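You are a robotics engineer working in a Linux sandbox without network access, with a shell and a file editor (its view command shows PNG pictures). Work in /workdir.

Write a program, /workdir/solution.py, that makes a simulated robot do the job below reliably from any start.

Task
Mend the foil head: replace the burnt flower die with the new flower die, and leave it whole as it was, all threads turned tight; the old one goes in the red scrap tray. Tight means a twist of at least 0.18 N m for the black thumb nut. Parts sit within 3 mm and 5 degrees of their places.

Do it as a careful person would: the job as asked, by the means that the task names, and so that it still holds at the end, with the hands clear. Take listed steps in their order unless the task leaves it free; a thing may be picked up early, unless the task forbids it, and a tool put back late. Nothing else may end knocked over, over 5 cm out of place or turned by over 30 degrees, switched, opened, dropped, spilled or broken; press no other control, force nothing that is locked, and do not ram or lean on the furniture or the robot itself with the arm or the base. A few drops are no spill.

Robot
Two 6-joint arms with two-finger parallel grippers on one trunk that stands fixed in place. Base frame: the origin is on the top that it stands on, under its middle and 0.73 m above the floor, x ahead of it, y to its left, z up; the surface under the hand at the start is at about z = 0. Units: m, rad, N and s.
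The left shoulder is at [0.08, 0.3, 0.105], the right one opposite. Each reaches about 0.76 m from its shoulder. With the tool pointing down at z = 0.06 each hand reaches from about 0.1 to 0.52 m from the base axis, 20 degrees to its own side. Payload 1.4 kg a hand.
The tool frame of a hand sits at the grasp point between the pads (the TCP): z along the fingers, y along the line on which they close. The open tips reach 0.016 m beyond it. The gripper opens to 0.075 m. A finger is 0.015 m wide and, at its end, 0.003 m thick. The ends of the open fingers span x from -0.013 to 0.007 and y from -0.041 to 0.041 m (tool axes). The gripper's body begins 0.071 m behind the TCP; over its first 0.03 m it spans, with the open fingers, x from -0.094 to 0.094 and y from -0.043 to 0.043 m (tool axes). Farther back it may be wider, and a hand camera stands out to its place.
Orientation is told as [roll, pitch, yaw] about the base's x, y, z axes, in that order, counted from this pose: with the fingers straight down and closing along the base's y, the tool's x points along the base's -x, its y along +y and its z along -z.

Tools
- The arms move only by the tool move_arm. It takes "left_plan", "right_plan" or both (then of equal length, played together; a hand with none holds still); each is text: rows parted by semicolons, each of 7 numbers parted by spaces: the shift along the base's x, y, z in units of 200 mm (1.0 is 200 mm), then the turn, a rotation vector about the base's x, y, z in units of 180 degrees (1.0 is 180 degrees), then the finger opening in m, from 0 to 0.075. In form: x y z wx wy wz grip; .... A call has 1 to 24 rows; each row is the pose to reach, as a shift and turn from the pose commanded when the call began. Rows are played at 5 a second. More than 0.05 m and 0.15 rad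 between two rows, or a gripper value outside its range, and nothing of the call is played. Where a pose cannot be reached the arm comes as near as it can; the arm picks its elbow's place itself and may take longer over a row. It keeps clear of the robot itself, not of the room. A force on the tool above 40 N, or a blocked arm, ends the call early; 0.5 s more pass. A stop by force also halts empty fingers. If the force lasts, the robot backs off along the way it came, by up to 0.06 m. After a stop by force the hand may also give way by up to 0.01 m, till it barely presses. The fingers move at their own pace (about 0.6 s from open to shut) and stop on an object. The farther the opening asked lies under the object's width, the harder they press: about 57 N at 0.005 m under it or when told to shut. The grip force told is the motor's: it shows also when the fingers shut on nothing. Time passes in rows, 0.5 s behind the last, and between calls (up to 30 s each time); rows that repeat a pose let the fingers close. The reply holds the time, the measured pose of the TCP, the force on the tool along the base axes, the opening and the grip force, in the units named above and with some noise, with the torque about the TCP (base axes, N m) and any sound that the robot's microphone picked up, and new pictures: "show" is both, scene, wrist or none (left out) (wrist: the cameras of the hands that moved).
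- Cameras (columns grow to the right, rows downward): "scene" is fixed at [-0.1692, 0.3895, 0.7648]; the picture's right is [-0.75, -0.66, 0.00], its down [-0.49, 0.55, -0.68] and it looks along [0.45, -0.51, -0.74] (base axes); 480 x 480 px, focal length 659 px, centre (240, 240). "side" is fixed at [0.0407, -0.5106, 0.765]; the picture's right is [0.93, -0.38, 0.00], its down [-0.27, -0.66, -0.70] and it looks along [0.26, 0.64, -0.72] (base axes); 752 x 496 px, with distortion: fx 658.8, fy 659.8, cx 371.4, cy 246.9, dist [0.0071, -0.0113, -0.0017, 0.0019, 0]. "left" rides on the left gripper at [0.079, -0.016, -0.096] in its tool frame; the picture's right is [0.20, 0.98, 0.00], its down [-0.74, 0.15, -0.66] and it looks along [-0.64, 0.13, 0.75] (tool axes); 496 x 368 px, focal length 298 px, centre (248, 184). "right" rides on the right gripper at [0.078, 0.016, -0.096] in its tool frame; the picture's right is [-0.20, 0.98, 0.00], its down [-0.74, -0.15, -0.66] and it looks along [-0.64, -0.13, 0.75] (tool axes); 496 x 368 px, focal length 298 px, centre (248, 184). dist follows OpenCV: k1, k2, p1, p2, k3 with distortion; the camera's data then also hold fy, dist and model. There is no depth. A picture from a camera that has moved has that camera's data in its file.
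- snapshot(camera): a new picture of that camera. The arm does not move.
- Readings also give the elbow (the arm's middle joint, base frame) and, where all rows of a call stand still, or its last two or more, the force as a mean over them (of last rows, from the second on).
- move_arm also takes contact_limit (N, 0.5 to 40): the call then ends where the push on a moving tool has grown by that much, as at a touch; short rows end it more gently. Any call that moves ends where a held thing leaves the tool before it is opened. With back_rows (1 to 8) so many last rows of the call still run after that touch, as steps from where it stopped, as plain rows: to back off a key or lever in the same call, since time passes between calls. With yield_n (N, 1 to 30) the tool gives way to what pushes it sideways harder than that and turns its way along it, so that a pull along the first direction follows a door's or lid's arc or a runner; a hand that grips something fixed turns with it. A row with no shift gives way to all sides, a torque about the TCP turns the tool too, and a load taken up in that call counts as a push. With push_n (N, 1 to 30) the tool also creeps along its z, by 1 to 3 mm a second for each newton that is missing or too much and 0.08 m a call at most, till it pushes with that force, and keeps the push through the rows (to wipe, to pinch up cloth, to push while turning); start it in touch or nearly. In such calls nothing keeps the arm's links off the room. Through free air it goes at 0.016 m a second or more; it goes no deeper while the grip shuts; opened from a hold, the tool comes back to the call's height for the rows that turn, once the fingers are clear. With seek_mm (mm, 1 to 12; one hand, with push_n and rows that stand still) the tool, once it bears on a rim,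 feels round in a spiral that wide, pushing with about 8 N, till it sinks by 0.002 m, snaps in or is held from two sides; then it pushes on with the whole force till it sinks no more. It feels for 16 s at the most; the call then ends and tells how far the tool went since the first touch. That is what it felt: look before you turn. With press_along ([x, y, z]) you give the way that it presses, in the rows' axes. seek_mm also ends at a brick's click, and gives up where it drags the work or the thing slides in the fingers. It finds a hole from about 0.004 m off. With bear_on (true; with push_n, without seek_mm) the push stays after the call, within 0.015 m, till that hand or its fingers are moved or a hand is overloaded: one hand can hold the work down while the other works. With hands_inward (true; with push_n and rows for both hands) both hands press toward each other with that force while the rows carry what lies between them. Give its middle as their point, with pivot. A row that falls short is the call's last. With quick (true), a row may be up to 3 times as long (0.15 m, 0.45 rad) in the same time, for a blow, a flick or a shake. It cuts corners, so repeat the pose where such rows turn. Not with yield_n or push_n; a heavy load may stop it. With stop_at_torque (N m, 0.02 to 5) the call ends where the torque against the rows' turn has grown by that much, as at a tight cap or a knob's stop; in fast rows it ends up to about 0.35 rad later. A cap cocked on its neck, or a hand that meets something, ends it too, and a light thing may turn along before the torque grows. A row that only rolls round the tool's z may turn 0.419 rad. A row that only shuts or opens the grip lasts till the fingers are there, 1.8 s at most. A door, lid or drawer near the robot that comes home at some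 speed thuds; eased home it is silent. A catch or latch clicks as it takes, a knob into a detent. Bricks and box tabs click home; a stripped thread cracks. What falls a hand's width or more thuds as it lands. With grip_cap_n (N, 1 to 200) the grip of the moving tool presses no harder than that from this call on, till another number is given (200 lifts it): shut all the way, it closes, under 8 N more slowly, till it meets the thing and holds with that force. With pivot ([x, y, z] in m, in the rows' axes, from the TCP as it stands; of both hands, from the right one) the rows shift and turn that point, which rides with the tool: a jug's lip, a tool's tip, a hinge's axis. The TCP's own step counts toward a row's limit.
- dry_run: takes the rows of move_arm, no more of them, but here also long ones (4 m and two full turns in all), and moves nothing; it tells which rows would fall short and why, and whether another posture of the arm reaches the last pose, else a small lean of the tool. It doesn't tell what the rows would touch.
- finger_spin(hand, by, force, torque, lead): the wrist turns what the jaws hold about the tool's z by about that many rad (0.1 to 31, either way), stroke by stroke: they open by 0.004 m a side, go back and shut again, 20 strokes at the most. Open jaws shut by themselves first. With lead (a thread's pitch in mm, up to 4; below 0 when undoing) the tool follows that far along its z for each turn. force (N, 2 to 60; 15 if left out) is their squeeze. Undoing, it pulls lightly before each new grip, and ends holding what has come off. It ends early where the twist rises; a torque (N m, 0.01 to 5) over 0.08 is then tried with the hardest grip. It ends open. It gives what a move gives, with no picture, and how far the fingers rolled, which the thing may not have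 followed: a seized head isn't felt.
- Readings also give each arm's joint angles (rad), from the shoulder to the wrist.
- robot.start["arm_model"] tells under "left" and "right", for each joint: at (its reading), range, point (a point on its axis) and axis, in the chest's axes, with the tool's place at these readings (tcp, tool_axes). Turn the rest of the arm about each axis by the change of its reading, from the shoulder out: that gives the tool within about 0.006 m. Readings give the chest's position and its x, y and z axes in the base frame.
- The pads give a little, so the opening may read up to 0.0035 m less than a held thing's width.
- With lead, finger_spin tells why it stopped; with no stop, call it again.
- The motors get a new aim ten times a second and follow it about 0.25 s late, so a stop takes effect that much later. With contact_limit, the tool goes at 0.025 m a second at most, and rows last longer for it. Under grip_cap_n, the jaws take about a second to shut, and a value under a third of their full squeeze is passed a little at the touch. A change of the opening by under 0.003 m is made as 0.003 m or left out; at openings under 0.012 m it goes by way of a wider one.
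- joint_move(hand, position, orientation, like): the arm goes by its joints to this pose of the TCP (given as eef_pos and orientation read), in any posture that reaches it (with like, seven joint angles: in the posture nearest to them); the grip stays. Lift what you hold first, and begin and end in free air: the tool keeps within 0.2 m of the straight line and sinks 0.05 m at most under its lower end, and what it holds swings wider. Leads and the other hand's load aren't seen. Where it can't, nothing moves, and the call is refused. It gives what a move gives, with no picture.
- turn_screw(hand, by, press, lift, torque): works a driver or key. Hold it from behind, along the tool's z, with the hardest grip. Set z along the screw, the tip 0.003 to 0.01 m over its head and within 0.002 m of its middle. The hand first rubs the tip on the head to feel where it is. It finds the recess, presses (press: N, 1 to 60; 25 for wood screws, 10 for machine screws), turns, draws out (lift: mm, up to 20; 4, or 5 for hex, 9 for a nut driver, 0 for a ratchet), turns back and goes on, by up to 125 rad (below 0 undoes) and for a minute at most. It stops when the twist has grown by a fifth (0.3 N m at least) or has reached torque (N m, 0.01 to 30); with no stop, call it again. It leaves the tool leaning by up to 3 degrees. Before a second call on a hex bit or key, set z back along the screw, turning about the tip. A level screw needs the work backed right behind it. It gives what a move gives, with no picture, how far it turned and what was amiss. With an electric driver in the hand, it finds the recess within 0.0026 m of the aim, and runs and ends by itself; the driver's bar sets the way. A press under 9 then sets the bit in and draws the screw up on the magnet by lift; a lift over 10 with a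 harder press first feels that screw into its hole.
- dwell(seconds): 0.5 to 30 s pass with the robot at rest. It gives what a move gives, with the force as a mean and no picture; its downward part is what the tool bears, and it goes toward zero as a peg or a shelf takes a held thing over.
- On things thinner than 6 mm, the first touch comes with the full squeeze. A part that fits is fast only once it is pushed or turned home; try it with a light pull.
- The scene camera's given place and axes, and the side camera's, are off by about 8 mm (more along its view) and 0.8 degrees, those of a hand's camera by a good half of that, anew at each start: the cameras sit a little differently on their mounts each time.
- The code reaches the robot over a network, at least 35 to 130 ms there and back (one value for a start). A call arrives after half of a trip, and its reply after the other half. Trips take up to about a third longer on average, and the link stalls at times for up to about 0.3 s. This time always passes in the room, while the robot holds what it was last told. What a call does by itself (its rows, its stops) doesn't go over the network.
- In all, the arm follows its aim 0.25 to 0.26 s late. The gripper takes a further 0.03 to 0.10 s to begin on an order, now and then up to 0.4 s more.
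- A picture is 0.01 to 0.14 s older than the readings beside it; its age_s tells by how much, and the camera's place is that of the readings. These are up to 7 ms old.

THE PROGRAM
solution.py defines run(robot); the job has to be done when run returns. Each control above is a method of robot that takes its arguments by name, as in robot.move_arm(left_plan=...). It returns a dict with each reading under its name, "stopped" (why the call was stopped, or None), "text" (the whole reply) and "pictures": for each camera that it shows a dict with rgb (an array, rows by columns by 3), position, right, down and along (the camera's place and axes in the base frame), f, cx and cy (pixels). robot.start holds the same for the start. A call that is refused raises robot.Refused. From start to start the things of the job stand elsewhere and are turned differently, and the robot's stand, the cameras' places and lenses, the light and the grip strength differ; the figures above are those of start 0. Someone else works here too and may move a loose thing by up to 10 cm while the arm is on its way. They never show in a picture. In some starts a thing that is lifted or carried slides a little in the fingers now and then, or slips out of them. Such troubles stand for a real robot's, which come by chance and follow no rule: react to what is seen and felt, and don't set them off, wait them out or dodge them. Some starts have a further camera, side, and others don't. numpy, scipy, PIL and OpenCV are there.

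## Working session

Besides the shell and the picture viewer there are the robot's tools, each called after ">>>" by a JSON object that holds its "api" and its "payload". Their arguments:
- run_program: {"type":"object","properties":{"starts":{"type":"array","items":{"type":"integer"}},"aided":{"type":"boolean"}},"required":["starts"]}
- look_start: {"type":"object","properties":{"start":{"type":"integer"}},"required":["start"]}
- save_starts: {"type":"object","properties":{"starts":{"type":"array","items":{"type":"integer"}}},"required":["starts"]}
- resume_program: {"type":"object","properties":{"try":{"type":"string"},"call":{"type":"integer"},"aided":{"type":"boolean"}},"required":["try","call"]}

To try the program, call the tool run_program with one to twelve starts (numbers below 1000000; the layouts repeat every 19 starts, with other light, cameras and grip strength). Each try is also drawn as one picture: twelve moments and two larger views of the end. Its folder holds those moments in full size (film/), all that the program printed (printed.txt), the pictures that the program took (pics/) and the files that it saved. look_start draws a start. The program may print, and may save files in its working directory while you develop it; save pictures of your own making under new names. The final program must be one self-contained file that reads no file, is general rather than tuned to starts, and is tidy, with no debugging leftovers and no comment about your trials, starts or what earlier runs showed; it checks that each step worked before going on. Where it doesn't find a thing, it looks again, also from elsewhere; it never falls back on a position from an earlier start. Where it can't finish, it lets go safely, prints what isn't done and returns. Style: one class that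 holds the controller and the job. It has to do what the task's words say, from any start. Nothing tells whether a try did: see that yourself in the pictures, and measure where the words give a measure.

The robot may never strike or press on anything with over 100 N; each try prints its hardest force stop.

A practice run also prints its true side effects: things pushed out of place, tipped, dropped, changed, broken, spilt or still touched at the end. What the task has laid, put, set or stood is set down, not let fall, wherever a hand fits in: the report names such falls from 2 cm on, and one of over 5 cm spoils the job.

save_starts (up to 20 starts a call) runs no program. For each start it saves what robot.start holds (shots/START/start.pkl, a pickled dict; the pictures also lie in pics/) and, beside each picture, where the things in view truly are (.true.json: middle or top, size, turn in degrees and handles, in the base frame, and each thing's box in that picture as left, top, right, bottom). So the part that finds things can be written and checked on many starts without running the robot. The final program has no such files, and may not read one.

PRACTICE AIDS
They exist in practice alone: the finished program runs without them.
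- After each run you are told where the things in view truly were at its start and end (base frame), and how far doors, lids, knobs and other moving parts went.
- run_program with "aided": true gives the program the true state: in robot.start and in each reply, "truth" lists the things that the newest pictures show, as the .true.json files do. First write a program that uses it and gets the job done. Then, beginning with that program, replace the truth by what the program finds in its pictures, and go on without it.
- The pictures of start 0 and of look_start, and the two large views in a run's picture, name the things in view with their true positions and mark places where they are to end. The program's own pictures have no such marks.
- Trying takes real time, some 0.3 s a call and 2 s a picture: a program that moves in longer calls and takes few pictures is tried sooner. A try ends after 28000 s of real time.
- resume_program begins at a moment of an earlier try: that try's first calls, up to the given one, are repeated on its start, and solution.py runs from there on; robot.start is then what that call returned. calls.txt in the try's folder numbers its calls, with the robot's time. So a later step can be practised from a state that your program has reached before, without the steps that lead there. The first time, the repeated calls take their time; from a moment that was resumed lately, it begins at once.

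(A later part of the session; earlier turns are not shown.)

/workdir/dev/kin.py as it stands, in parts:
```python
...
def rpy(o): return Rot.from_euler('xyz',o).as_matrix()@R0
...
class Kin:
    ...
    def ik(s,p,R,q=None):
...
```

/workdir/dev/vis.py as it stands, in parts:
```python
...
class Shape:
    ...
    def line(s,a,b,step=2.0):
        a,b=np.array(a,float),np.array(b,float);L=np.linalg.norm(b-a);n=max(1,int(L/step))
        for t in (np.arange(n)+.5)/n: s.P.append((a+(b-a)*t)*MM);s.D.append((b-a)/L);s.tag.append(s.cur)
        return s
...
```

>>> {"api": "run_program", "payload": {"starts": [0,1,2,9,10,12,16,17], "aided": true}}

```text
start 0: the program ran to its end; ended at 93 s after 132 calls; force stops 0; side effects: none; picture: runs/003_start0/film.png
truly, at the start (base frame, m): new flower die middle [0.29, -0.158, 0.016], turned -148.0 degrees; black die frame middle [0.31, 0.02, 0.029], turned -90.0 degrees; silver foil guide middle [0.31, 0.02, 0.04], turned -90.0 degrees; black thumb nut middle [0.31, 0.084, 0.055], turned -90.0 degrees; black thumb nut middle [0.31, -0.044, 0.055], turned -90.0 degrees; burnt flower die middle [0.31, 0.02, 0.032], turned -90.0 degrees; scrap top [0.27, 0.242, 0.004], turned -113.0 degrees; red scrap tray middle [0.27, 0.242, 0.015], turned -113.0 degrees; foil head leaflet middle [0.531, 0.109, 0.133], turned -82.0 degrees; white mouth seal middle [0.35, -0.545, 0.006], turned 90.0 degrees; black liner cushion middle [0.255, -0.655, 0.01], turned 90.0 degrees
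truly, at the end (base frame, m): new flower die middle [0.29, -0.158, 0.016], turned -148.0 degrees; black die frame middle [0.31, 0.02, 0.029], turned -90.0 degrees; silver foil guide middle [0.31, 0.02, 0.04], turned -90.0 degrees; black thumb nut middle [0.31, 0.084, 0.055], turned -90.0 degrees; black thumb nut middle [0.31, -0.044, 0.055], turned -90.0 degrees; burnt flower die middle [0.31, 0.02, 0.032], turned -90.0 degrees; scrap top [0.27, 0.242, 0.004], turned -113.0 degrees; red scrap tray middle [0.27, 0.242, 0.015], turned -113.0 degrees; white mouth seal middle [0.35, -0.545, 0.006], turned 90.0 degrees; orange shoulder ring middle [0.255, -0.565, 0.007], turned 90.0 degrees; foil head leaflet middle [0.531, 0.109, 0.133], turned -82.0 degrees; silvered glass liner middle [0.365, -0.64, 0.078], turned 90.0 degrees; black liner cushion middle [0.255, -0.655, 0.01], turned 90.0 degrees
89] F [0.3, 0.2, 0.9] T [-0.02, 0.12, -0.06] gap 0.075 0.0  
94  left t 57.3 [0.2798, 0.0904, 0.1302] [0.101, -0.056, -0.89] F [0.8, 0.2, 1.7] T [0.0, 0.1, -0.04] gap 0.075 0.1  
96 goto0 left t 59.6 [0.2766, 0.3011, 0.1444] [0.031, 0.0, 0.014] F [3.9, -0.2, 1.5] T [0.04, -0.08, 0.11] gap 0.075 0.1   err [ 6.6  1.1 -5.6] [1.8 0.  0.8]
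108 goto0 right t 69.3 [0.1925, -0.051, 0.1276] [-0.003, 0.026, 0.619] F [-2.0, -4.3, -1.7] T [0.04, 0.04, 0.05] gap 0.075 0.1   err [-6.  -1.8  1.6] [0.7 0.4 0.5]
110 goto0 right t 71.0 [0.2803, -0.0438, 0.1428] [0.0, -0.073, 0.891] F [-5.3, -4.3, -3.7] T [0.06, -0.01, -0.06] gap 0.075 0.0   err [0.4 1.8 0.9] [ 0.2 -1.2 -1.7]
112 goto0 right t 73.0 [0.2316, -0.047, 0.1391] [0.084, -0.033, 0.119] F [3.0, 4.0, 2.0] T [-0.06, -0.01, 0.08] gap 0.075 0.0   err [ 5.4 -1.5 -5.5] [-1.4  0.6  2.5]
114 goto0 right t 74.9 [0.2211, -0.0645, 0.1476] [-0.07, -0.014, 0.633] F [-2.8, -4.3, -3.3] T [0.08, 0.01, -0.05] gap 0.075 0.2   err [-3.8  1.3  3.2] [ 2.2  0.7 -3.2]
116 goto0 right t 76.7 [0.198, -0.0202, 0.1222] [0.012, -0.037, 0.162] F [1.8, 1.3, 2.1] T [-0.11, -0.03, 0.06] gap 0.075 0.0   err [ 6.1 -3.6  6.5] [-1.1 -0.9  2.7]
118 goto0 right t 79.2 [0.2448, 0.0206, 0.127] [-0.012, -0.019, 1.178] F [-2.9, -5.3, -1.7] T [0.06, -0.09, -0.09] gap 0.075 0.1   err [-3.2  0.9 -2.9] [-0.4 -0.1 -2.6]
120 goto0 right t 81.3 [0.231, -0.0962, 0.1437] [0.068, -0.046, 1.346] F [2.6, 4.2, 3.5] T [-0.08, 0.01, -0.06] gap 0.075 0.1   err [ 1.1  4.6 -5.1] [-1.2  0.4  0.8]
122 goto0 right t 83.0 [0.2462, -0.0657, 0.1217] [0.01, -0.004, 0.876] F [-3.2, -3.8, -2.8] T [-0.03, 0.06, 0.09] gap 0.075 0.1   err [-9.7 -5.8  3.2] [0.7 0.9 2.7]
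124 goto0 right t 84.3 [0.2097, -0.0333, 0.1304] [0.072, -0.077, 0.827] F [3.7, 3.9, 1.9] T [-0.11, -0.05, 0.1] gap 0.075 0.0   err [ 9.4  3.6 -3.6] [-1.2 -1.  -0.8]
126 goto0 right t 86.1 [0.1908, 0.0549, 0.1208] [-0.014, -0.12, 0.215] F [-2.6, -7.3, -3.4] T [0.09, 0.04, 0.06] gap 0.075 0.0   err [-3.  -1.5  4.5] [2.1 0.1 0.3]
128 goto0 right t 88.0 [0.2749, -0.0355, 0.124] [-0.033, -0.022, 0.269] F [2.1, 4.5, 1.3] T [0.01, -0.05, -0.08] gap 0.075 0.0   err [ 5.7  5.8 -9. ] [-1.8 -1.2 -2.2]
130 goto0 right t 90.1 [0.1901, -0.0533, 0.1349] [-0.026, 0.03, 1.012] F [1.9, 4.8, 2.1] T [-0.05, -0.06, -0.05] gap 0.075 0.0   err [-2.  -1.7  5.2] [-0.6  0.7 -0.2]
132 goto0 right t 92.6 [0.2694, -0.3016, 0.1492] [-0.005, -0.02, 0.009] F [-4.2, -0.3, -2.8] T [-0.02, 0.0, -0.07] gap 0.075 0.0   err [-0.6 -1.6 -0.8] [-0.3 -1.1  0.5]

start 1: the program ran to its end; ended at 101 s after 132 calls; force stops 0; side effects: none; picture: runs/003_start1/film.png
truly, at the start (base frame, m): new flower die middle [0.217, -0.127, 0.016], turned 119.0 degrees; black die frame middle [0.31, -0.03, 0.029], turned -90.0 degrees; silver foil guide middle [0.31, -0.03, 0.04], turned -90.0 degrees; black thumb nut middle [0.31, 0.034, 0.055], turned -90.0 degrees; black thumb nut middle [0.31, -0.094, 0.055], turned -90.0 degrees; burnt flower die middle [0.31, -0.03, 0.032], turned -90.0 degrees; scrap top [0.202, 0.156, 0.004], turned -54.0 degrees; red scrap tray middle [0.202, 0.156, 0.015], turned -54.0 degrees; foil head leaflet middle [0.559, -0.083, 0.133], turned -91.0 degrees; white mouth seal middle [0.35, -0.595, 0.006], turned 90.0 degrees
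truly, at the end (base frame, m): new flower die middle [0.217, -0.127, 0.016], turned 119.0 degrees; black die frame middle [0.31, -0.03, 0.029], turned -90.0 degrees; silver foil guide middle [0.31, -0.03, 0.04], turned -90.0 degrees; black thumb nut middle [0.31, 0.034, 0.055], turned -90.0 degrees; black thumb nut middle [0.31, -0.094, 0.055], turned -90.0 degrees; burnt flower die middle [0.31, -0.03, 0.032], turned -90.0 degrees; scrap top [0.202, 0.156, 0.004], turned -54.0 degrees; red scrap tray middle [0.202, 0.156, 0.015], turned -54.0 degrees; white mouth seal middle [0.35, -0.595, 0.006], turned 90.0 degrees; orange shoulder ring middle [0.255, -0.615, 0.007], turned 90.0 degrees; foil head leaflet middle [0.559, -0.083, 0.133], turned -91.0 degrees; silvered glass liner middle [0.365, -0.69, 0.078], turned 90.0 degrees; black liner cushion middle [0.255, -0.705, 0.01], turned 90.0 degrees
017, 0.18] F [4.5, 2.2, 0.9] T [-0.06, -0.02, 0.04] gap 0.0746 0.0  
96  right t 83.0 [0.2704, -0.0853, 0.1286] [-0.024, -0.016, 0.182] F [2.3, 1.4, 0.2] T [0.0, -0.06, 0.05] gap 0.0746 0.2  
98  right t 83.9 [0.2702, -0.0851, 0.1287] [-0.024, -0.016, 0.182] F [2.6, 1.0, -0.3] T [0.0, -0.05, 0.06] gap 0.0746 0.2  
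100  right t 84.8 [0.2702, -0.0851, 0.1287] [-0.024, -0.016, 0.182] F [3.3, 1.5, -0.4] T [-0.02, -0.08, 0.05] gap 0.0746 0.0  
102  right t 85.8 [0.2703, -0.0852, 0.1287] [-0.024, -0.016, 0.182] F [1.6, 1.6, 0.4] T [-0.01, -0.1, 0.02] gap 0.0746 0.1  
104  right t 86.7 [0.2707, -0.0858, 0.1287] [-0.024, -0.016, 0.18] F [1.4, 1.7, 0.3] T [-0.07, -0.05, -0.02] gap 0.0746 0.0  
106  right t 87.7 [0.2714, -0.0864, 0.1289] [-0.023, -0.015, 0.178] F [3.3, 3.9, -0.1] T [-0.06, -0.04, -0.01] gap 0.0746 0.0  
108  right t 88.6 [0.2715, -0.0865, 0.1289] [-0.023, -0.017, 0.176] F [3.8, 4.6, 1.5] T [-0.04, -0.04, 0.0] gap 0.0746 0.0  
110  right t 89.6 [0.27, -0.0881, 0.1294] [-0.023, -0.017, 0.176] F [3.9, 4.2, 3.1] T [-0.03, -0.08, -0.04] gap 0.0746 0.0  
112  right t 90.5 [0.2699, -0.0884, 0.1295] [-0.025, -0.015, 0.176] F [3.2, 4.2, 0.4] T [-0.02, -0.09, -0.08] gap 0.0746 0.1  
114  right t 91.5 [0.2695, -0.0887, 0.1295] [-0.025, -0.014, 0.176] F [1.0, 2.0, -1.4] T [0.01, -0.08, 0.0] gap 0.0746 0.1  
116  right t 92.4 [0.2689, -0.0894, 0.1299] [-0.027, -0.01, 0.176] F [1.4, 2.5, -0.5] T [-0.01, -0.12, -0.04] gap 0.0746 0.0  
118  right t 93.3 [0.2678, -0.0908, 0.1305] [-0.032, -0.004, 0.176] F [0.1, 1.5, -2.3] T [-0.02, -0.11, -0.06] gap 0.0746 0.0  
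120  right t 94.3 [0.2675, -0.0911, 0.1307] [-0.032, -0.004, 0.174] F [1.9, 3.0, -1.5] T [-0.01, -0.11, 0.01] gap 0.0746 0.0  
122  right t 95.2 [0.2677, -0.0909, 0.1307] [-0.032, -0.004, 0.174] F [3.4, 3.2, 0.1] T [-0.04, -0.03, -0.06] gap 0.0746 0.0  
124  right t 96.2 [0.2679, -0.0908, 0.1306] [-0.03, -0.005, 0.175] F [1.8, 2.3, 1.5] T [-0.04, -0.02, -0.03] gap 0.0746 0.1  
126  right t 97.1 [0.268, -0.0907, 0.1305] [-0.03, -0.005, 0.175] F [3.3, 3.8, 3.2] T [-0.06, 0.02, -0.01] gap 0.0746 0.0  
128  right t 98.0 [0.268, -0.0908, 0.1303] [-0.03, -0.005, 0.175] F [3.9, 4.6, 2.8] T [-0.09, 0.03, -0.03] gap 0.0746 0.1  
130  right t 99.0 [0.2671, -0.092, 0.1277] [-0.033, 0.0, 0.175] F [4.3, 5.4, 1.3] T [-0.1, -0.03, -0.06] gap 0.0746 0.1  
132 goto0 right t 101.1 [0.2739, -0.2986, 0.1499] [0.004, -0.026, -0.026] F [5.3, -0.1, 1.7] T [0.03, -0.11, -0.09] gap 0.0746 0.2   err [ 3.9  1.4 -0.1] [ 0.2 -1.5 -1.5]

start 2: the program ran to its end; ended at 90 s after 102 calls; force stops 0; side effects: none; picture: runs/003_start2/film.png
truly, at the start (base frame, m): new flower die middle [0.174, -0.173, 0.016], turned -73.0 degrees; black die frame middle [0.31, -0.08, 0.029], turned -90.0 degrees; silver foil guide middle [0.31, -0.08, 0.04], turned -90.0 degrees; black thumb nut middle [0.31, -0.016, 0.055], turned -90.0 degrees; black thumb nut middle [0.31, -0.144, 0.055], turned -90.0 degrees; burnt flower die middle [0.31, -0.08, 0.032], turned -90.0 degrees; scrap top [0.167, 0.102, 0.004], turned -86.0 degrees; foil head leaflet middle [0.545, -0.065, 0.133], turned -91.0 degrees; red scrap tray middle [0.167, 0.102, 0.015], turned -86.0 degrees; white mouth seal middle [0.35, -0.645, 0.006], turned 90.0 degrees; orange shoulder ring middle [0.255, -0.665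, 0.007], turned 90.0 degrees
truly, at the end (base frame, m): new flower die middle [0.174, -0.173, 0.016], turned -73.0 degrees; black die frame middle [0.31, -0.08, 0.029], turned -90.0 degrees; silver foil guide middle [0.31, -0.08, 0.04], turned -90.0 degrees; black thumb nut middle [0.31, -0.016, 0.055], turned -90.0 degrees; black thumb nut middle [0.31, -0.144, 0.055], turned -90.0 degrees; burnt flower die middle [0.31, -0.08, 0.032], turned -90.0 degrees; scrap top [0.167, 0.102, 0.004], turned -86.0 degrees; red scrap tray middle [0.167, 0.102, 0.015], turned -86.0 degrees; foil head leaflet middle [0.545, -0.065, 0.133], turned -91.0 degrees; white mouth seal middle [0.35, -0.645, 0.006], turned 90.0 degrees; orange shoulder ring middle [0.255, -0.665, 0.007], turned 90.0 degrees
01] gap 0.0749 0.0  
83  right t 72.9 [0.2774, -0.1121, 0.1325] [0.07, 0.005, 1.761] F [-0.2, -0.1, 0.9] T [0.06, -0.01, 0.04] gap 0.0749 0.0  
84  right t 73.7 [0.277, -0.1117, 0.1324] [0.07, 0.005, 1.763] F [0.7, -1.2, -0.7] T [0.01, 0.0, 0.06] gap 0.0749 0.1  
85  right t 74.5 [0.276, -0.1109, 0.1326] [0.07, 0.007, 1.766] F [-1.4, -3.4, -2.1] T [0.05, -0.06, 0.07] gap 0.0749 0.1  
86  right t 75.2 [0.276, -0.111, 0.1326] [0.07, 0.007, 1.766] F [-1.1, -1.3, -1.2] T [0.07, -0.01, 0.05] gap 0.0749 0.0  
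87  right t 76.0 [0.2762, -0.1111, 0.1326] [0.07, 0.005, 1.765] F [-0.2, -0.5, -0.4] T [0.05, -0.02, 0.0] gap 0.0749 0.0  
88  right t 76.8 [0.2762, -0.1113, 0.1327] [0.07, 0.007, 1.765] F [-0.7, 0.1, 0.7] T [0.03, -0.04, 0.02] gap 0.0749 0.0  
89  right t 77.6 [0.2767, -0.1114, 0.1325] [0.068, 0.005, 1.765] F [0.6, 1.5, 1.0] T [0.0, -0.01, 0.03] gap 0.0749 0.0  
90  right t 78.4 [0.2768, -0.112, 0.1323] [0.069, 0.007, 1.763] F [2.4, 1.9, 1.4] T [0.0, 0.0, 0.01] gap 0.0749 0.0  
91  right t 79.2 [0.2764, -0.1132, 0.1316] [0.073, 0.009, 1.761] F [2.0, 3.0, 1.2] T [0.03, -0.02, -0.01] gap 0.0749 0.0  
92  right t 79.9 [0.2763, -0.1133, 0.1316] [0.073, 0.01, 1.761] F [2.6, 2.4, 1.4] T [0.01, -0.06, -0.02] gap 0.0749 0.0  
93  right t 80.7 [0.2762, -0.1134, 0.1317] [0.075, 0.01, 1.761] F [1.1, 2.9, 0.8] T [0.02, -0.05, -0.03] gap 0.0749 0.1  
94  right t 81.5 [0.2749, -0.1147, 0.1319] [0.08, 0.014, 1.761] F [0.5, 1.1, -0.9] T [0.07, -0.08, 0.0] gap 0.0749 0.1  
95  right t 82.3 [0.2742, -0.1154, 0.1324] [0.084, 0.017, 1.761] F [0.5, 1.1, -1.4] T [0.03, -0.03, -0.03] gap 0.0749 0.0  
96  right t 83.0 [0.2741, -0.1157, 0.1325] [0.086, 0.018, 1.761] F [0.3, 0.3, -2.3] T [0.01, 0.0, 0.01] gap 0.0749 0.1  
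97  right t 83.8 [0.2742, -0.1156, 0.1324] [0.083, 0.018, 1.761] F [1.0, 2.0, 0.7] T [0.02, 0.03, -0.02] gap 0.0749 0.0  
98  right t 84.6 [0.2743, -0.1155, 0.1324] [0.083, 0.016, 1.761] F [2.2, 3.3, 1.8] T [-0.02, 0.01, -0.02] gap 0.0749 0.1  
99  right t 85.4 [0.2742, -0.1157, 0.132] [0.083, 0.018, 1.761] F [2.1, 2.4, 2.2] T [-0.03, 0.04, 0.02] gap 0.0749 0.0  
100  right t 86.2 [0.2741, -0.1161, 0.1313] [0.086, 0.017, 1.761] F [2.3, 3.7, 2.7] T [-0.02, 0.03, -0.02] gap 0.0749 0.0  
101  right t 87.0 [0.273, -0.1168, 0.1294] [0.089, 0.021, 1.761] F [2.3, 2.7, 1.7] T [-0.06, 0.04, -0.02] gap 0.0749 0.1  
102 goto0 right t 90.1 [0.2731, -0.2989, 0.1483] [0.002, 0.009, 0.035] F [4.3, 0.2, 0.8] T [0.06, 0.0, 0.09] gap 0.0749 0.1   err [ 3.1  1.1 -1.7] [0.1 0.5 2. ]

start 9: the program ran to its end; ended at 91 s after 102 calls; force stops 0; side effects: none; picture: runs/003_start9/film.png
truly, at the start (base frame, m): new flower die middle [0.382, -0.137, 0.016], turned 27.0 degrees; black die frame middle [0.26, -0.13, 0.029], turned -90.0 degrees; silver foil guide middle [0.26, -0.13, 0.04], turned -90.0 degrees; black thumb nut middle [0.26, -0.066, 0.055], turned -90.0 degrees; black thumb nut middle [0.26, -0.194, 0.055], turned -90.0 degrees; burnt flower die middle [0.26, -0.13, 0.032], turned -90.0 degrees; scrap top [0.215, 0.124, 0.004], turned -60.0 degrees; red scrap tray middle [0.215, 0.124, 0.015], turned -60.0 degrees; foil head leaflet middle [0.552, -0.047, 0.133], turned -83.0 degrees; white mouth seal middle [0.3, -0.695, 0.006], turned 90.0 degrees
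truly, at the end (base frame, m): new flower die middle [0.382, -0.137, 0.016], turned 27.0 degrees; black die frame middle [0.26, -0.13, 0.029], turned -90.0 degrees; silver foil guide middle [0.26, -0.13, 0.04], turned -90.0 degrees; black thumb nut middle [0.26, -0.066, 0.055], turned -90.0 degrees; black thumb nut middle [0.26, -0.194, 0.055], turned -90.0 degrees; burnt flower die middle [0.26, -0.13, 0.032], turned -90.0 degrees; scrap top [0.215, 0.124, 0.004], turned -60.0 degrees; red scrap tray middle [0.215, 0.124, 0.015], turned -60.0 degrees; foil head leaflet middle [0.552, -0.047, 0.133], turned -83.0 degrees; white mouth seal middle [0.3, -0.695, 0.006], turned 90.0 degrees; orange shoulder ring middle [0.205, -0.715, 0.007], turned 90.0 degrees
75 0.0  
83  right t 76.1 [0.1996, -0.1813, 0.1514] [-0.002, 0.016, 0.391] F [1.8, -0.3, 0.9] T [0.08, 0.02, 0.12] gap 0.075 0.1  
84  right t 76.9 [0.1988, -0.1802, 0.1514] [-0.002, 0.016, 0.393] F [1.1, -1.7, 0.3] T [0.05, 0.0, 0.13] gap 0.075 0.0  
85  right t 77.7 [0.1985, -0.18, 0.1514] [-0.003, 0.016, 0.391] F [0.4, -0.6, 0.7] T [0.07, 0.01, 0.06] gap 0.075 0.2  
86  right t 78.4 [0.1986, -0.1799, 0.1513] [-0.003, 0.016, 0.391] F [1.1, -0.1, 0.9] T [0.08, 0.02, 0.08] gap 0.075 0.0  
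87  right t 79.2 [0.1988, -0.1802, 0.1513] [-0.003, 0.016, 0.389] F [1.6, 1.0, 0.7] T [0.03, 0.06, 0.01] gap 0.075 0.0  
88  right t 80.0 [0.1991, -0.1806, 0.1514] [-0.004, 0.016, 0.387] F [1.9, 1.9, 1.8] T [0.05, 0.03, -0.02] gap 0.075 0.1  
89  right t 80.7 [0.1994, -0.1811, 0.1514] [-0.004, 0.016, 0.386] F [2.0, 2.7, 2.4] T [0.08, 0.02, -0.04] gap 0.075 0.1  
90  right t 81.5 [0.1998, -0.1824, 0.1514] [-0.004, 0.016, 0.378] F [2.0, 3.8, 2.1] T [0.05, -0.01, -0.04] gap 0.075 0.0  
91  right t 82.2 [0.1998, -0.1827, 0.1517] [-0.004, 0.014, 0.378] F [3.0, 3.4, 2.0] T [0.11, 0.02, -0.11] gap 0.075 0.0  
92  right t 83.0 [0.2001, -0.1829, 0.1519] [-0.004, 0.014, 0.377] F [0.9, 3.1, 1.0] T [0.07, -0.03, -0.05] gap 0.075 0.0  
93  right t 83.7 [0.1988, -0.1843, 0.1522] [-0.006, 0.019, 0.377] F [1.1, 2.2, 0.1] T [0.09, -0.04, -0.07] gap 0.075 0.1  
94  right t 84.5 [0.1978, -0.1851, 0.1524] [-0.006, 0.025, 0.375] F [0.1, 2.3, -0.4] T [0.09, 0.0, -0.08] gap 0.075 0.1  
95  right t 85.3 [0.1965, -0.1862, 0.1532] [-0.009, 0.033, 0.376] F [-0.2, 0.9, -2.0] T [0.06, -0.02, -0.07] gap 0.075 0.0  
96  right t 86.0 [0.1964, -0.1861, 0.1532] [-0.009, 0.033, 0.376] F [0.2, 0.1, -0.8] T [0.04, -0.01, -0.09] gap 0.075 0.0  
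97  right t 86.8 [0.1965, -0.186, 0.1532] [-0.007, 0.031, 0.376] F [0.7, 0.9, -0.3] T [0.05, 0.04, -0.05] gap 0.075 0.1  
98  right t 87.5 [0.1967, -0.1859, 0.1531] [-0.007, 0.03, 0.375] F [1.6, 1.5, 2.6] T [0.04, 0.05, -0.04] gap 0.075 0.1  
99  right t 88.3 [0.1965, -0.186, 0.1524] [-0.007, 0.031, 0.375] F [2.7, 3.3, 3.2] T [0.01, 0.12, -0.06] gap 0.075 0.1  
100  right t 89.0 [0.1964, -0.1864, 0.1511] [-0.009, 0.031, 0.375] F [2.3, 2.7, 2.8] T [-0.01, 0.1, -0.07] gap 0.075 0.0  
101  right t 89.8 [0.1967, -0.1861, 0.1499] [-0.009, 0.031, 0.373] F [2.1, 3.0, 2.6] T [0.01, 0.07, -0.12] gap 0.075 0.1  
102 goto0 right t 91.4 [0.2627, -0.303, 0.1468] [-0.007, 0.009, -0.009] F [-3.4, -0.1, -3.4] T [0.04, 0.06, -0.09] gap 0.075 0.1   err [-7.3 -3.  -3.2] [-0.4  0.5 -0.5]

start 10: the program ran to its end; ended at 91 s after 102 calls; force stops 0; side effects: none; picture: runs/003_start10/film.png
truly, at the start (base frame, m): new flower die middle [0.208, -0.187, 0.016], turned 3.0 degrees; black die frame middle [0.26, 0.02, 0.029], turned -90.0 degrees; silver foil guide middle [0.26, 0.02, 0.04], turned -90.0 degrees; black thumb nut middle [0.26, 0.084, 0.055], turned -90.0 degrees; black thumb nut middle [0.26, -0.044, 0.055], turned -90.0 degrees; burnt flower die middle [0.26, 0.02, 0.032], turned -90.0 degrees; scrap top [0.253, 0.255, 0.004], turned -74.0 degrees; red scrap tray middle [0.253, 0.255, 0.015], turned -74.0 degrees; foil head leaflet middle [0.562, 0.152, 0.133], turned -92.0 degrees; white mouth seal middle [0.3, -0.545, 0.006], turned 90.0 degrees; orange shoulder ring middle [0.205, -0.565, 0.007], turned 90.0 degrees; silvered glass liner middle [0.315, -0.64, 0.078], turned 90.0 degrees; black liner cushion middle [0.205, -0.655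, 0.01], turned 90.0 degrees
truly, at the end (base frame, m): new flower die middle [0.208, -0.187, 0.016], turned 3.0 degrees; black die frame middle [0.26, 0.02, 0.029], turned -90.0 degrees; silver foil guide middle [0.26, 0.02, 0.04], turned -90.0 degrees; black thumb nut middle [0.26, 0.084, 0.055], turned -90.0 degrees; black thumb nut middle [0.26, -0.044, 0.055], turned -90.0 degrees; burnt flower die middle [0.26, 0.02, 0.032], turned -90.0 degrees; scrap top [0.253, 0.255, 0.004], turned -74.0 degrees; red scrap tray middle [0.253, 0.255, 0.015], turned -74.0 degrees; white mouth seal middle [0.3, -0.545, 0.006], turned 90.0 degrees; orange shoulder ring middle [0.205, -0.565, 0.007], turned 90.0 degrees; foil head leaflet middle [0.562, 0.152, 0.133], turned -92.0 degrees; silvered glass liner middle [0.315, -0.64, 0.078], turned 90.0 degrees; black liner cushion middle [0.205, -0.655, 0.01], turned 90.0 degrees
F [0.7, -0.7, 1.0] T [0.01, 0.06, -0.04] gap 0.0745 0.1  
65  left t 52.5 [0.2119, 0.0424, 0.122] [-0.014, -0.009, 0.072] F [2.2, -1.5, 3.1] T [0.04, 0.09, -0.01] gap 0.0745 0.0  
66 goto0 left t 54.9 [0.2706, 0.2951, 0.1394] [0.014, -0.015, 0.033] F [-3.2, -0.7, -3.2] T [-0.05, -0.08, 0.06] gap 0.0745 0.1   err [  0.6  -4.9 -10.6] [ 0.8 -0.8  1.9]
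78 goto0 right t 64.8 [0.1906, 0.0232, 0.1265] [0.004, -0.03, 1.322] F [-2.6, -5.6, -3.5] T [0.07, 0.02, -0.07] gap 0.0749 0.1   err [-7.4  3.5 -3.4] [ 0.5  0.6 -1.5]
80 goto0 right t 67.1 [0.1955, 0.014, 0.1343] [-0.019, 0.024, 0.517] F [-0.2, 0.5, 0.1] T [0.09, 0.0, 0.07] gap 0.0749 0.0   err [2.4 0.7 0.4] [-0.1  0.9  2.8]
82 goto0 right t 68.3 [0.245, 0.0129, 0.1277] [0.007, -0.004, 0.243] F [-3.3, -5.6, -3.7] T [-0.07, -0.04, 0.05] gap 0.0749 0.1   err [ -2.8 -11.9   2.1] [-2.  -0.7 -0.5]
84 goto0 right t 71.1 [0.1909, -0.0895, 0.1468] [0.072, -0.061, 1.45] F [3.3, 3.0, 2.1] T [-0.01, -0.06, -0.08] gap 0.0749 0.1   err [11.  11.3 -2. ] [-0.4  0.3 -2.6]
86 goto0 right t 72.8 [0.194, -0.0691, 0.1198] [0.024, 0.016, 1.016] F [-2.2, -3.9, -1.5] T [0.03, 0.06, 0.1] gap 0.0749 0.1   err [-11.9  -9.2   1.3] [0.  2.2 2.8]
88 goto0 right t 74.9 [0.262, -0.0076, 0.1275] [0.012, -0.028, 1.7] F [-4.7, -5.8, -3.2] T [0.03, -0.06, -0.07] gap 0.0749 0.0   err [3.8 2.5 2. ] [ 1.5 -1.3 -2.2]
90 goto0 right t 77.7 [0.2182, -0.0348, 0.1283] [0.018, 0.014, 0.483] F [3.3, 5.6, 2.9] T [0.01, 0.12, 0.08] gap 0.0749 0.0   err [-1.   6.5 -4.7] [0.2 1.6 2.8]
92 goto0 right t 79.6 [0.2249, -0.0446, 0.1279] [0.0, 0.0, 1.07] F [0.5, 1.0, -1.0] T [0.01, 0.07, -0.07] gap 0.0749 0.1   err [-1.1 -4.6  0.3] [ 0.5  0.7 -3.7]
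94 goto0 right t 81.5 [0.2032, -0.0248, 0.1379] [0.025, -0.017, 0.45] F [1.6, 0.0, -1.8] T [0.0, -0.09, 0.05] gap 0.0749 0.0   err [ 8.7 -1.  -8. ] [-1.8 -1.4  2.7]
96 goto0 right t 82.9 [0.2178, -0.0234, 0.13] [-0.023, 0.033, 0.675] F [-3.8, -6.9, -4.1] T [0.07, 0.0, -0.08] gap 0.0749 0.2   err [-6.7  1.7 11.9] [ 2.5  0.4 -2.4]
98 goto0 right t 84.3 [0.1933, 0.0048, 0.1373] [0.004, 0.024, 0.339] F [-1.2, -3.0, -3.6] T [-0.03, -0.08, 0.06] gap 0.0749 0.0   err [ 5.4 -6.  -8.2] [-2.2 -0.   2.5]
100 goto0 right t 87.4 [0.2593, -0.116, 0.1505] [0.026, -0.054, 1.742] F [1.9, 3.7, 2.8] T [-0.02, -0.07, -0.06] gap 0.0749 0.0   err [ 0.4 10.4  6.6] [-0.6  0.6 -2.2]
102 goto0 right t 90.6 [0.2691, -0.303, 0.1493] [0.023, -0.011, 0.054] F [3.4, 0.2, 1.4] T [0.11, -0.01, 0.07] gap 0.0749 0.0   err [-0.9 -3.  -0.7] [ 1.3 -0.6  3.1]

start 12: the program ran to its end; ended at 92 s after 102 calls; force stops 0; side effects: none; picture: runs/003_start12/film.png
truly, at the start (base frame, m): new flower die middle [0.402, 0.008, 0.016], turned -39.0 degrees; black die frame middle [0.26, -0.08, 0.029], turned -90.0 degrees; silver foil guide middle [0.26, -0.08, 0.04], turned -90.0 degrees; black thumb nut middle [0.26, -0.016, 0.055], turned -90.0 degrees; black thumb nut middle [0.26, -0.144, 0.055], turned -90.0 degrees; burnt flower die middle [0.26, -0.08, 0.032], turned -90.0 degrees; scrap top [0.148, 0.152, 0.004], turned -125.0 degrees; foil head leaflet middle [0.561, -0.05, 0.133], turned -89.0 degrees; red scrap tray middle [0.148, 0.152, 0.015], turned -125.0 degrees; white mouth seal middle [0.3, -0.645, 0.006], turned 90.0 degrees; orange shoulder ring middle [0.205, -0.665, 0.007], turned 90.0 degrees
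truly, at the end (base frame, m): new flower die middle [0.402, 0.008, 0.016], turned -39.0 degrees; black die frame middle [0.26, -0.08, 0.029], turned -90.0 degrees; silver foil guide middle [0.26, -0.08, 0.04], turned -90.0 degrees; black thumb nut middle [0.26, -0.016, 0.055], turned -90.0 degrees; black thumb nut middle [0.26, -0.144, 0.055], turned -90.0 degrees; burnt flower die middle [0.26, -0.08, 0.032], turned -90.0 degrees; scrap top [0.148, 0.152, 0.004], turned -125.0 degrees; red scrap tray middle [0.148, 0.152, 0.015], turned -125.0 degrees; white mouth seal middle [0.3, -0.645, 0.006], turned 90.0 degrees; foil head leaflet middle [0.561, -0.05, 0.133], turned -89.0 degrees
0.08] gap 0.075 0.0  
83  right t 74.1 [0.2309, -0.0878, 0.1239] [-0.002, -0.101, 2.053] F [1.7, 1.9, 1.1] T [-0.09, 0.0, 0.07] gap 0.075 0.0  
84  right t 74.9 [0.2307, -0.0878, 0.1238] [-0.002, -0.101, 2.051] F [1.4, 0.0, 0.2] T [-0.07, -0.02, 0.06] gap 0.075 0.0  
85  right t 75.7 [0.23, -0.0874, 0.1238] [0.0, -0.101, 2.051] F [0.3, -1.0, 0.8] T [-0.08, 0.03, 0.04] gap 0.075 0.0  
86  right t 76.5 [0.23, -0.0874, 0.1238] [0.0, -0.101, 2.051] F [1.5, 0.6, 0.4] T [-0.09, -0.03, 0.04] gap 0.075 0.0  
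87  right t 77.2 [0.2301, -0.0875, 0.1238] [0.0, -0.101, 2.051] F [2.1, 1.3, 1.6] T [-0.06, -0.04, 0.02] gap 0.075 0.1  
88  right t 78.0 [0.2303, -0.0878, 0.1238] [0.0, -0.101, 2.051] F [2.5, 3.1, 1.6] T [-0.05, 0.0, 0.02] gap 0.075 0.0  
89  right t 78.8 [0.2303, -0.0879, 0.1238] [0.0, -0.101, 2.051] F [2.2, 3.0, 2.3] T [-0.02, 0.01, 0.06] gap 0.075 0.1  
90  right t 79.5 [0.2304, -0.0889, 0.124] [-0.002, -0.102, 2.047] F [2.6, 3.9, 2.2] T [-0.1, 0.04, 0.01] gap 0.075 0.0  
91  right t 80.4 [0.23, -0.0901, 0.1243] [-0.002, -0.102, 2.047] F [1.9, 4.0, 1.4] T [-0.11, -0.02, 0.02] gap 0.075 0.1  
92  right t 81.2 [0.2298, -0.0905, 0.1243] [-0.002, -0.102, 2.047] F [1.6, 4.0, 0.8] T [-0.09, -0.02, -0.04] gap 0.075 0.1  
93  right t 82.0 [0.2298, -0.0906, 0.1243] [-0.002, -0.102, 2.047] F [1.7, 2.8, 0.4] T [0.01, -0.03, 0.0] gap 0.075 0.1  
94  right t 82.7 [0.2297, -0.0906, 0.124] [0.0, -0.102, 2.047] F [2.1, 2.4, -0.4] T [0.01, -0.06, 0.01] gap 0.075 0.1  
95  right t 83.5 [0.2297, -0.0908, 0.1241] [0.0, -0.102, 2.047] F [1.1, 1.5, -1.1] T [0.0, -0.05, 0.01] gap 0.075 0.1  
96  right t 84.2 [0.2297, -0.0907, 0.1241] [-0.002, -0.102, 2.047] F [0.9, 1.9, -0.7] T [-0.01, -0.07, -0.03] gap 0.075 0.1  
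97  right t 85.0 [0.2298, -0.0906, 0.1241] [-0.002, -0.102, 2.047] F [1.7, 2.3, -0.7] T [-0.03, -0.02, -0.03] gap 0.075 0.0  
98  right t 85.8 [0.2298, -0.0905, 0.124] [-0.002, -0.102, 2.047] F [1.6, 3.5, 0.5] T [-0.04, -0.02, -0.05] gap 0.075 0.1  
99  right t 86.5 [0.2298, -0.0905, 0.124] [-0.002, -0.102, 2.047] F [2.5, 4.2, 2.5] T [-0.1, 0.01, 0.01] gap 0.075 0.1  
100  right t 87.3 [0.2295, -0.091, 0.1229] [0.0, -0.102, 2.047] F [2.5, 4.1, 2.5] T [-0.1, -0.02, 0.02] gap 0.075 0.0  
101  right t 88.1 [0.2294, -0.0912, 0.121] [0.0, -0.1, 2.047] F [1.4, 5.0, 2.0] T [-0.1, -0.03, -0.01] gap 0.075 0.0  
102 goto0 right t 91.9 [0.2667, -0.2968, 0.1478] [0.002, -0.024, 0.021] F [-4.5, 0.8, -3.6] T [0.03, -0.06, 0.08] gap 0.075 0.0   err [-3.3  3.2 -2.2] [ 0.1 -1.4  1.2]

start 16: the program ran to its end; ended at 88 s after 102 calls; force stops 0; side effects: none; picture: runs/003_start16/film.png
truly, at the start (base frame, m): new flower die middle [0.216, -0.17, 0.016], turned -11.0 degrees; black die frame middle [0.26, 0.02, 0.029], turned -90.0 degrees; silver foil guide middle [0.26, 0.02, 0.04], turned -90.0 degrees; black thumb nut middle [0.26, 0.084, 0.055], turned -90.0 degrees; black thumb nut middle [0.26, -0.044, 0.055], turned -90.0 degrees; burnt flower die middle [0.26, 0.02, 0.032], turned -90.0 degrees; scrap top [0.162, -0.027, 0.004], turned 91.0 degrees; foil head leaflet middle [0.51, 0.099, 0.133], turned -101.0 degrees; white mouth seal middle [0.3, -0.545, 0.006], turned 90.0 degrees; orange shoulder ring middle [0.205, -0.565, 0.007], turned 90.0 degrees; silvered glass liner middle [0.315, -0.64, 0.078], turned 90.0 degrees; red scrap tray middle [0.162, -0.027, 0.015], turned 91.0 degrees; black liner cushion middle [0.205, -0.655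, 0.01], turned 90.0 degrees
truly, at the end (base frame, m): new flower die middle [0.216, -0.17, 0.016], turned -11.0 degrees; black die frame middle [0.26, 0.02, 0.029], turned -90.0 degrees; silver foil guide middle [0.26, 0.02, 0.04], turned -90.0 degrees; black thumb nut middle [0.26, 0.084, 0.055], turned -90.0 degrees; black thumb nut middle [0.26, -0.044, 0.055], turned -90.0 degrees; burnt flower die middle [0.26, 0.02, 0.032], turned -90.0 degrees; scrap top [0.162, -0.027, 0.004], turned 91.0 degrees; white mouth seal middle [0.3, -0.545, 0.006], turned 90.0 degrees; orange shoulder ring middle [0.205, -0.565, 0.007], turned 90.0 degrees; foil head leaflet middle [0.51, 0.099, 0.133], turned -101.0 degrees; red scrap tray middle [0.162, -0.027, 0.015], turned 91.0 degrees; silvered glass liner middle [0.315, -0.64, 0.078], turned 90.0 degrees; black liner cushion middle [0.205, -0.655, 0.01], turned 90.0 degrees
0.0] T [0.04, 0.05, -0.06] gap 0.0749 0.0  
65  left t 51.1 [0.2119, 0.0408, 0.1226] [-0.012, -0.012, 0.075] F [0.8, 0.4, 2.5] T [0.05, 0.09, -0.06] gap 0.0749 0.0  
66 goto0 left t 53.4 [0.2692, 0.297, 0.1414] [0.009, -0.014, 0.045] F [-2.3, 0.4, -2.7] T [-0.01, -0.1, 0.04] gap 0.0749 0.1   err [-0.8 -3.  -8.6] [ 0.5 -0.8  2.6]
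78 goto0 right t 63.1 [0.1927, 0.0197, 0.1288] [0.005, -0.044, 1.319] F [-3.2, -7.5, -4.6] T [0.11, 0.06, -0.07] gap 0.0749 0.1   err [-5.3  0.  -1.1] [ 1.3  0.4 -1.6]
80 goto0 right t 65.3 [0.1914, 0.015, 0.1354] [-0.021, 0.028, 0.518] F [-3.8, -4.8, -2.6] T [0.09, 0.01, 0.08] gap 0.0749 0.0   err [-1.7  1.7  1.5] [-0.3  1.   2.9]
82 goto0 right t 66.5 [0.2489, 0.0153, 0.1265] [0.007, 0.002, 0.243] F [-4.1, -5.7, -2.5] T [-0.1, -0.06, 0.11] gap 0.0749 0.0   err [ 1.1 -9.5  0.9] [-2.1 -0.4 -0.5]
84 goto0 right t 69.1 [0.1892, -0.0907, 0.1457] [0.077, -0.052, 1.447] F [2.4, 4.0, 3.2] T [-0.06, -0.06, -0.06] gap 0.0749 0.1   err [ 9.3 10.1 -3.1] [-0.8  0.7 -2.8]
86 goto0 right t 70.7 [0.1955, -0.0685, 0.1204] [0.019, 0.004, 1.019] F [-1.5, -5.0, -3.0] T [-0.05, 0.12, 0.1] gap 0.0749 0.1   err [-10.4  -8.6   1.9] [0.5 1.6 3. ]
88 goto0 right t 72.7 [0.2643, -0.0063, 0.1267] [0.009, -0.026, 1.691] F [-4.5, -6.7, -2.7] T [0.01, -0.1, -0.06] gap 0.0749 0.1   err [6.1 3.8 1.2] [ 1.4 -1.5 -2.7]
90 goto0 right t 75.3 [0.2155, -0.0362, 0.1287] [0.016, 0.014, 0.494] F [2.7, 5.8, 1.7] T [-0.03, 0.09, 0.05] gap 0.0749 0.0   err [-3.7  5.1 -4.3] [0.1 1.6 3.4]
92 goto0 right t 77.2 [0.2236, -0.0465, 0.128] [0.007, 0.003, 1.073] F [-1.8, -4.1, -2.1] T [-0.02, 0.1, -0.08] gap 0.0749 0.2   err [-2.4 -6.5  0.4] [ 0.5  1.1 -3.5]
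94 goto0 right t 79.0 [0.2036, -0.0208, 0.1377] [0.022, -0.016, 0.443] F [1.5, -0.6, -2.9] T [0.03, -0.09, 0.06] gap 0.0749 0.1   err [ 9.1  3.  -8.2] [-1.9 -1.5  2.3]
96 goto0 right t 80.4 [0.2176, -0.0221, 0.1297] [-0.021, 0.031, 0.679] F [-3.2, -5.9, -2.3] T [0.11, 0.05, -0.09] gap 0.0749 0.1   err [-6.9  3.  11.6] [ 2.6  0.4 -2.2]
98 goto0 right t 81.8 [0.1952, 0.0057, 0.1378] [0.003, 0.017, 0.338] F [-0.5, -3.6, -3.7] T [-0.02, -0.09, 0.1] gap 0.0749 0.1   err [ 7.3 -5.1 -7.7] [-2.1 -0.4  2.4]
100 goto0 right t 85.1 [0.2551, -0.121, 0.1511] [0.035, -0.039, 1.749] F [2.6, 3.8, 1.3] T [-0.07, -0.04, -0.05] gap 0.0749 0.1   err [-3.8  5.4  7.2] [-1.5  1.  -1.8]
102 goto0 right t 88.3 [0.2695, -0.2987, 0.1493] [0.014, -0.005, 0.051] F [3.2, 0.7, 1.9] T [0.09, 0.07, 0.08] gap 0.0749 0.0   err [-0.5  1.3 -0.7] [ 0.8 -0.3  2.9]

start 17: the program crashed; ended at 0 s after 1 calls; force stops 0; side effects: none; picture: runs/003_start17/film.png
truly, at the start (base frame, m): new flower die middle [0.198, -0.213, 0.016], turned -85.0 degrees; black die frame middle [0.26, -0.03, 0.029], turned -90.0 degrees; silver foil guide middle [0.26, -0.03, 0.04], turned -90.0 degrees; black thumb nut middle [0.26, 0.034, 0.055], turned -90.0 degrees; black thumb nut middle [0.26, -0.094, 0.055], turned -90.0 degrees; burnt flower die middle [0.26, -0.03, 0.032], turned -90.0 degrees; scrap top [0.269, 0.221, 0.004], turned -85.0 degrees; red scrap tray middle [0.269, 0.221, 0.015], turned -85.0 degrees; white mouth seal middle [0.3, -0.595, 0.006], turned 90.0 degrees; foil head leaflet middle [0.489, -0.03, 0.133], turned -105.0 degrees; orange shoulder ring middle [0.205, -0.615, 0.007], turned 90.0 degrees; silvered glass liner middle [0.315, -0.69, 0.078], turned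 90.0 degrees; black liner cushion middle [0.205, -0.705, 0.01], turned 90.0 degrees
truly, at the end (base frame, m): new flower die middle [0.198, -0.213, 0.016], turned -85.0 degrees; black die frame middle [0.26, -0.03, 0.029], turned -90.0 degrees; silver foil guide middle [0.26, -0.03, 0.04], turned -90.0 degrees; black thumb nut middle [0.26, 0.034, 0.055], turned -90.0 degrees; black thumb nut middle [0.26, -0.094, 0.055], turned -90.0 degrees; burnt flower die middle [0.26, -0.03, 0.032], turned -90.0 degrees; scrap top [0.269, 0.221, 0.004], turned -85.0 degrees; red scrap tray middle [0.269, 0.221, 0.015], turned -85.0 degrees; white mouth seal middle [0.3, -0.595, 0.006], turned 90.0 degrees; foil head leaflet middle [0.489, -0.03, 0.133], turned -105.0 degrees; orange shoulder ring middle [0.205, -0.615, 0.007], turned 90.0 degrees; silvered glass liner middle [0.315, -0.69, 0.078], turned 90.0 degrees; black liner cushion middle [0.205, -0.705, 0.01], turned 90.0 degrees
Traceback (most recent call last):
  File "solution.py", line 78, in run
    d.rel(h,(0.27-p0[0],0,0.14-p0[2]))
    ~~~~~^^^^^^^^^^^^^^^^^^^^^^^^^^^^^
  File "solution.py", line 22, in rel
    return s.call('move_arm',**{h+'_plan':';'.join(' '.join('%.5f'%v for v in r) for r in rows)},**k)
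           ~~~~~~^^^^^^^^^^^^^^^^^^^^^^^^^^^^^^^^^^^^^^^^^^^^^^^^^^^^^^^^^^^^^^^^^^^^^^^^^^^^^^^^^^^^
  File "solution.py", line 11, in call
    o=getattr(s.r,name)(**k)
Refused: 0.0751 is not a number from 0 to 0.075
```

```bash
ls /workdir/runs; df -h /workdir | tail -1
```

```text
002_start0
003_start0
003_start1
003_start10
003_start12
003_start16
003_start17
003_start2
003_start9
/dev/vda        252G  1.8G   80G   3% /
```

```bash
cd /workdir; cat > /tmp/t.py <<'E'
import sys;sys.path.insert(0,'dev')
from kin import *
import pickle
import matplotlib
E
python3 /tmp/t.py 2>&1 | tail -1; pip list 2>/dev/null | head -30 | tr '\n' ';' | tr -s ' '
cat > dev/plot.py <<'E'
import numpy as np,cv2
COL=[(200,0,0),(0,140,0),(0,0,220),(200,0,200),(0,150,150),(150,100,0),(0,0,0),(255,128,0)]
def panel(series,title='',w=480,h=300,line=False,ylim=None):
    im=np.full((h,w,3),255,np.uint8)
    X=np.concatenate([np.asarray(s[0],float) for s in series]);Y=np.concatenate([np.asarray(s[1],float) for s in series])
    x0,x1=X.min(),X.max()+1e-9;y0,y1=ylim or (Y.min(),Y.max()+1e-9)
    fx=lambda x:int(50+(x-x0)/(x1-x0)*(w-60));fy=lambda y:int(h-20-(y-y0)/(y1-y0)*(h-40))
    for t in np.linspace(0,1,5):
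        y=y0+t*(y1-y0);x=x0+t*(x1-x0)
        cv2.line(im,(50,fy(y)),(w-10,fy(y)),(225,)*3);cv2.putText(im,'%.3g'%y,(0,fy(y)+4),0,.38,(0,0,0));cv2.putText(im,'%.3g'%x,(fx(x)-18,h-5),0,.38,(0,0,0))
    if y0<0<y1: cv2.line(im,(50,fy(0)),(w-10,fy(0)),(120,)*3)
    for j,(x,y) in enumerate(series):
        P=[(fx(a),fy(b)) for a,b in zip(x,y)]
        for p in P: cv2.circle(im,p,2,COL[j%8],-1)
        if line:
            for a,b in zip(P,P[1:]): cv2.line(im,a,b,COL[j%8],1,cv2.LINE_AA)
    cv2.putText(im,title,(60,13),0,.45,(0,0,0));return im
def grid(ps,cols,fn='/tmp/p.png'):
    ps=ps+[np.full_like(ps[0],255)]*(-len(ps)%cols)
    cv2.imwrite(fn,np.vstack([np.hstack(ps[i:i+cols]) for i in range(0,len(ps),cols)])[...,::-1])
E
cat > /tmp/t.py <<'E'
import sys;sys.path.insert(0,'dev')
from kin import *;from plot import *
import pickle
S=[[] for _ in range(6)];L=[[] for _ in range(6)]
for s in (0,1,2,9,10,12,16):
  log=pickle.load(open(f'runs/003_start{s}/log.pkl','rb'))
  for h in ('left','right'):
    k=Kin(log[0][2],h);o=log[0][2];p=np.array(o[h+'_eef_pos']);R=rpy(o[h+'_orientation']);q0=np.array(o[h+'_joint angles'])[J];D=[]
    for n,a,o in log[1:]:
        if h+'_plan' not in a: continue
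        r=np.array(a[h+'_plan'].split(';')[-1].split(),float)
        p=p+r[:3]*.2;R=Rot.from_rotvec(r[3:6]*np.pi).as_matrix()@R
        if any('reach' in x for x in o): print(s,h,'short');break
        q=np.array(o[h+'_joint angles'])[J]
        q,_=k.ik(np.array(o[h+'_eef_pos']),rpy(o[h+'_orientation']),q)
        qc,e=k.ik(p,R,q);D.append(np.r_[q-q0,qc-q,q,qc]);q0=q
    D=np.array(D)
    for j in range(6):
        S[j].append((np.arcsinh(D[:,j]/.003),D[:,6+j]*1e3))
        if s==1 and h=='right': L[j]=[(np.arange(30),1e3*(D[-31:-1,12+j]-D[-31,12+j])),(np.arange(30),1e3*(D[-31:-1,18+j]-D[-31,12+j]))]
grid([panel(S[j],'j%d cmd-read mrad vs asinh(step/3mrad)'%(j+1)) for j in range(6)]+[panel(L[j],'j%d read(red) cmd(green)'%(j+1),line=True) for j in range(6)],3)
E
python3 /tmp/t.py
```

```text
ModuleNotFoundError: No module named 'matplotlib'
```

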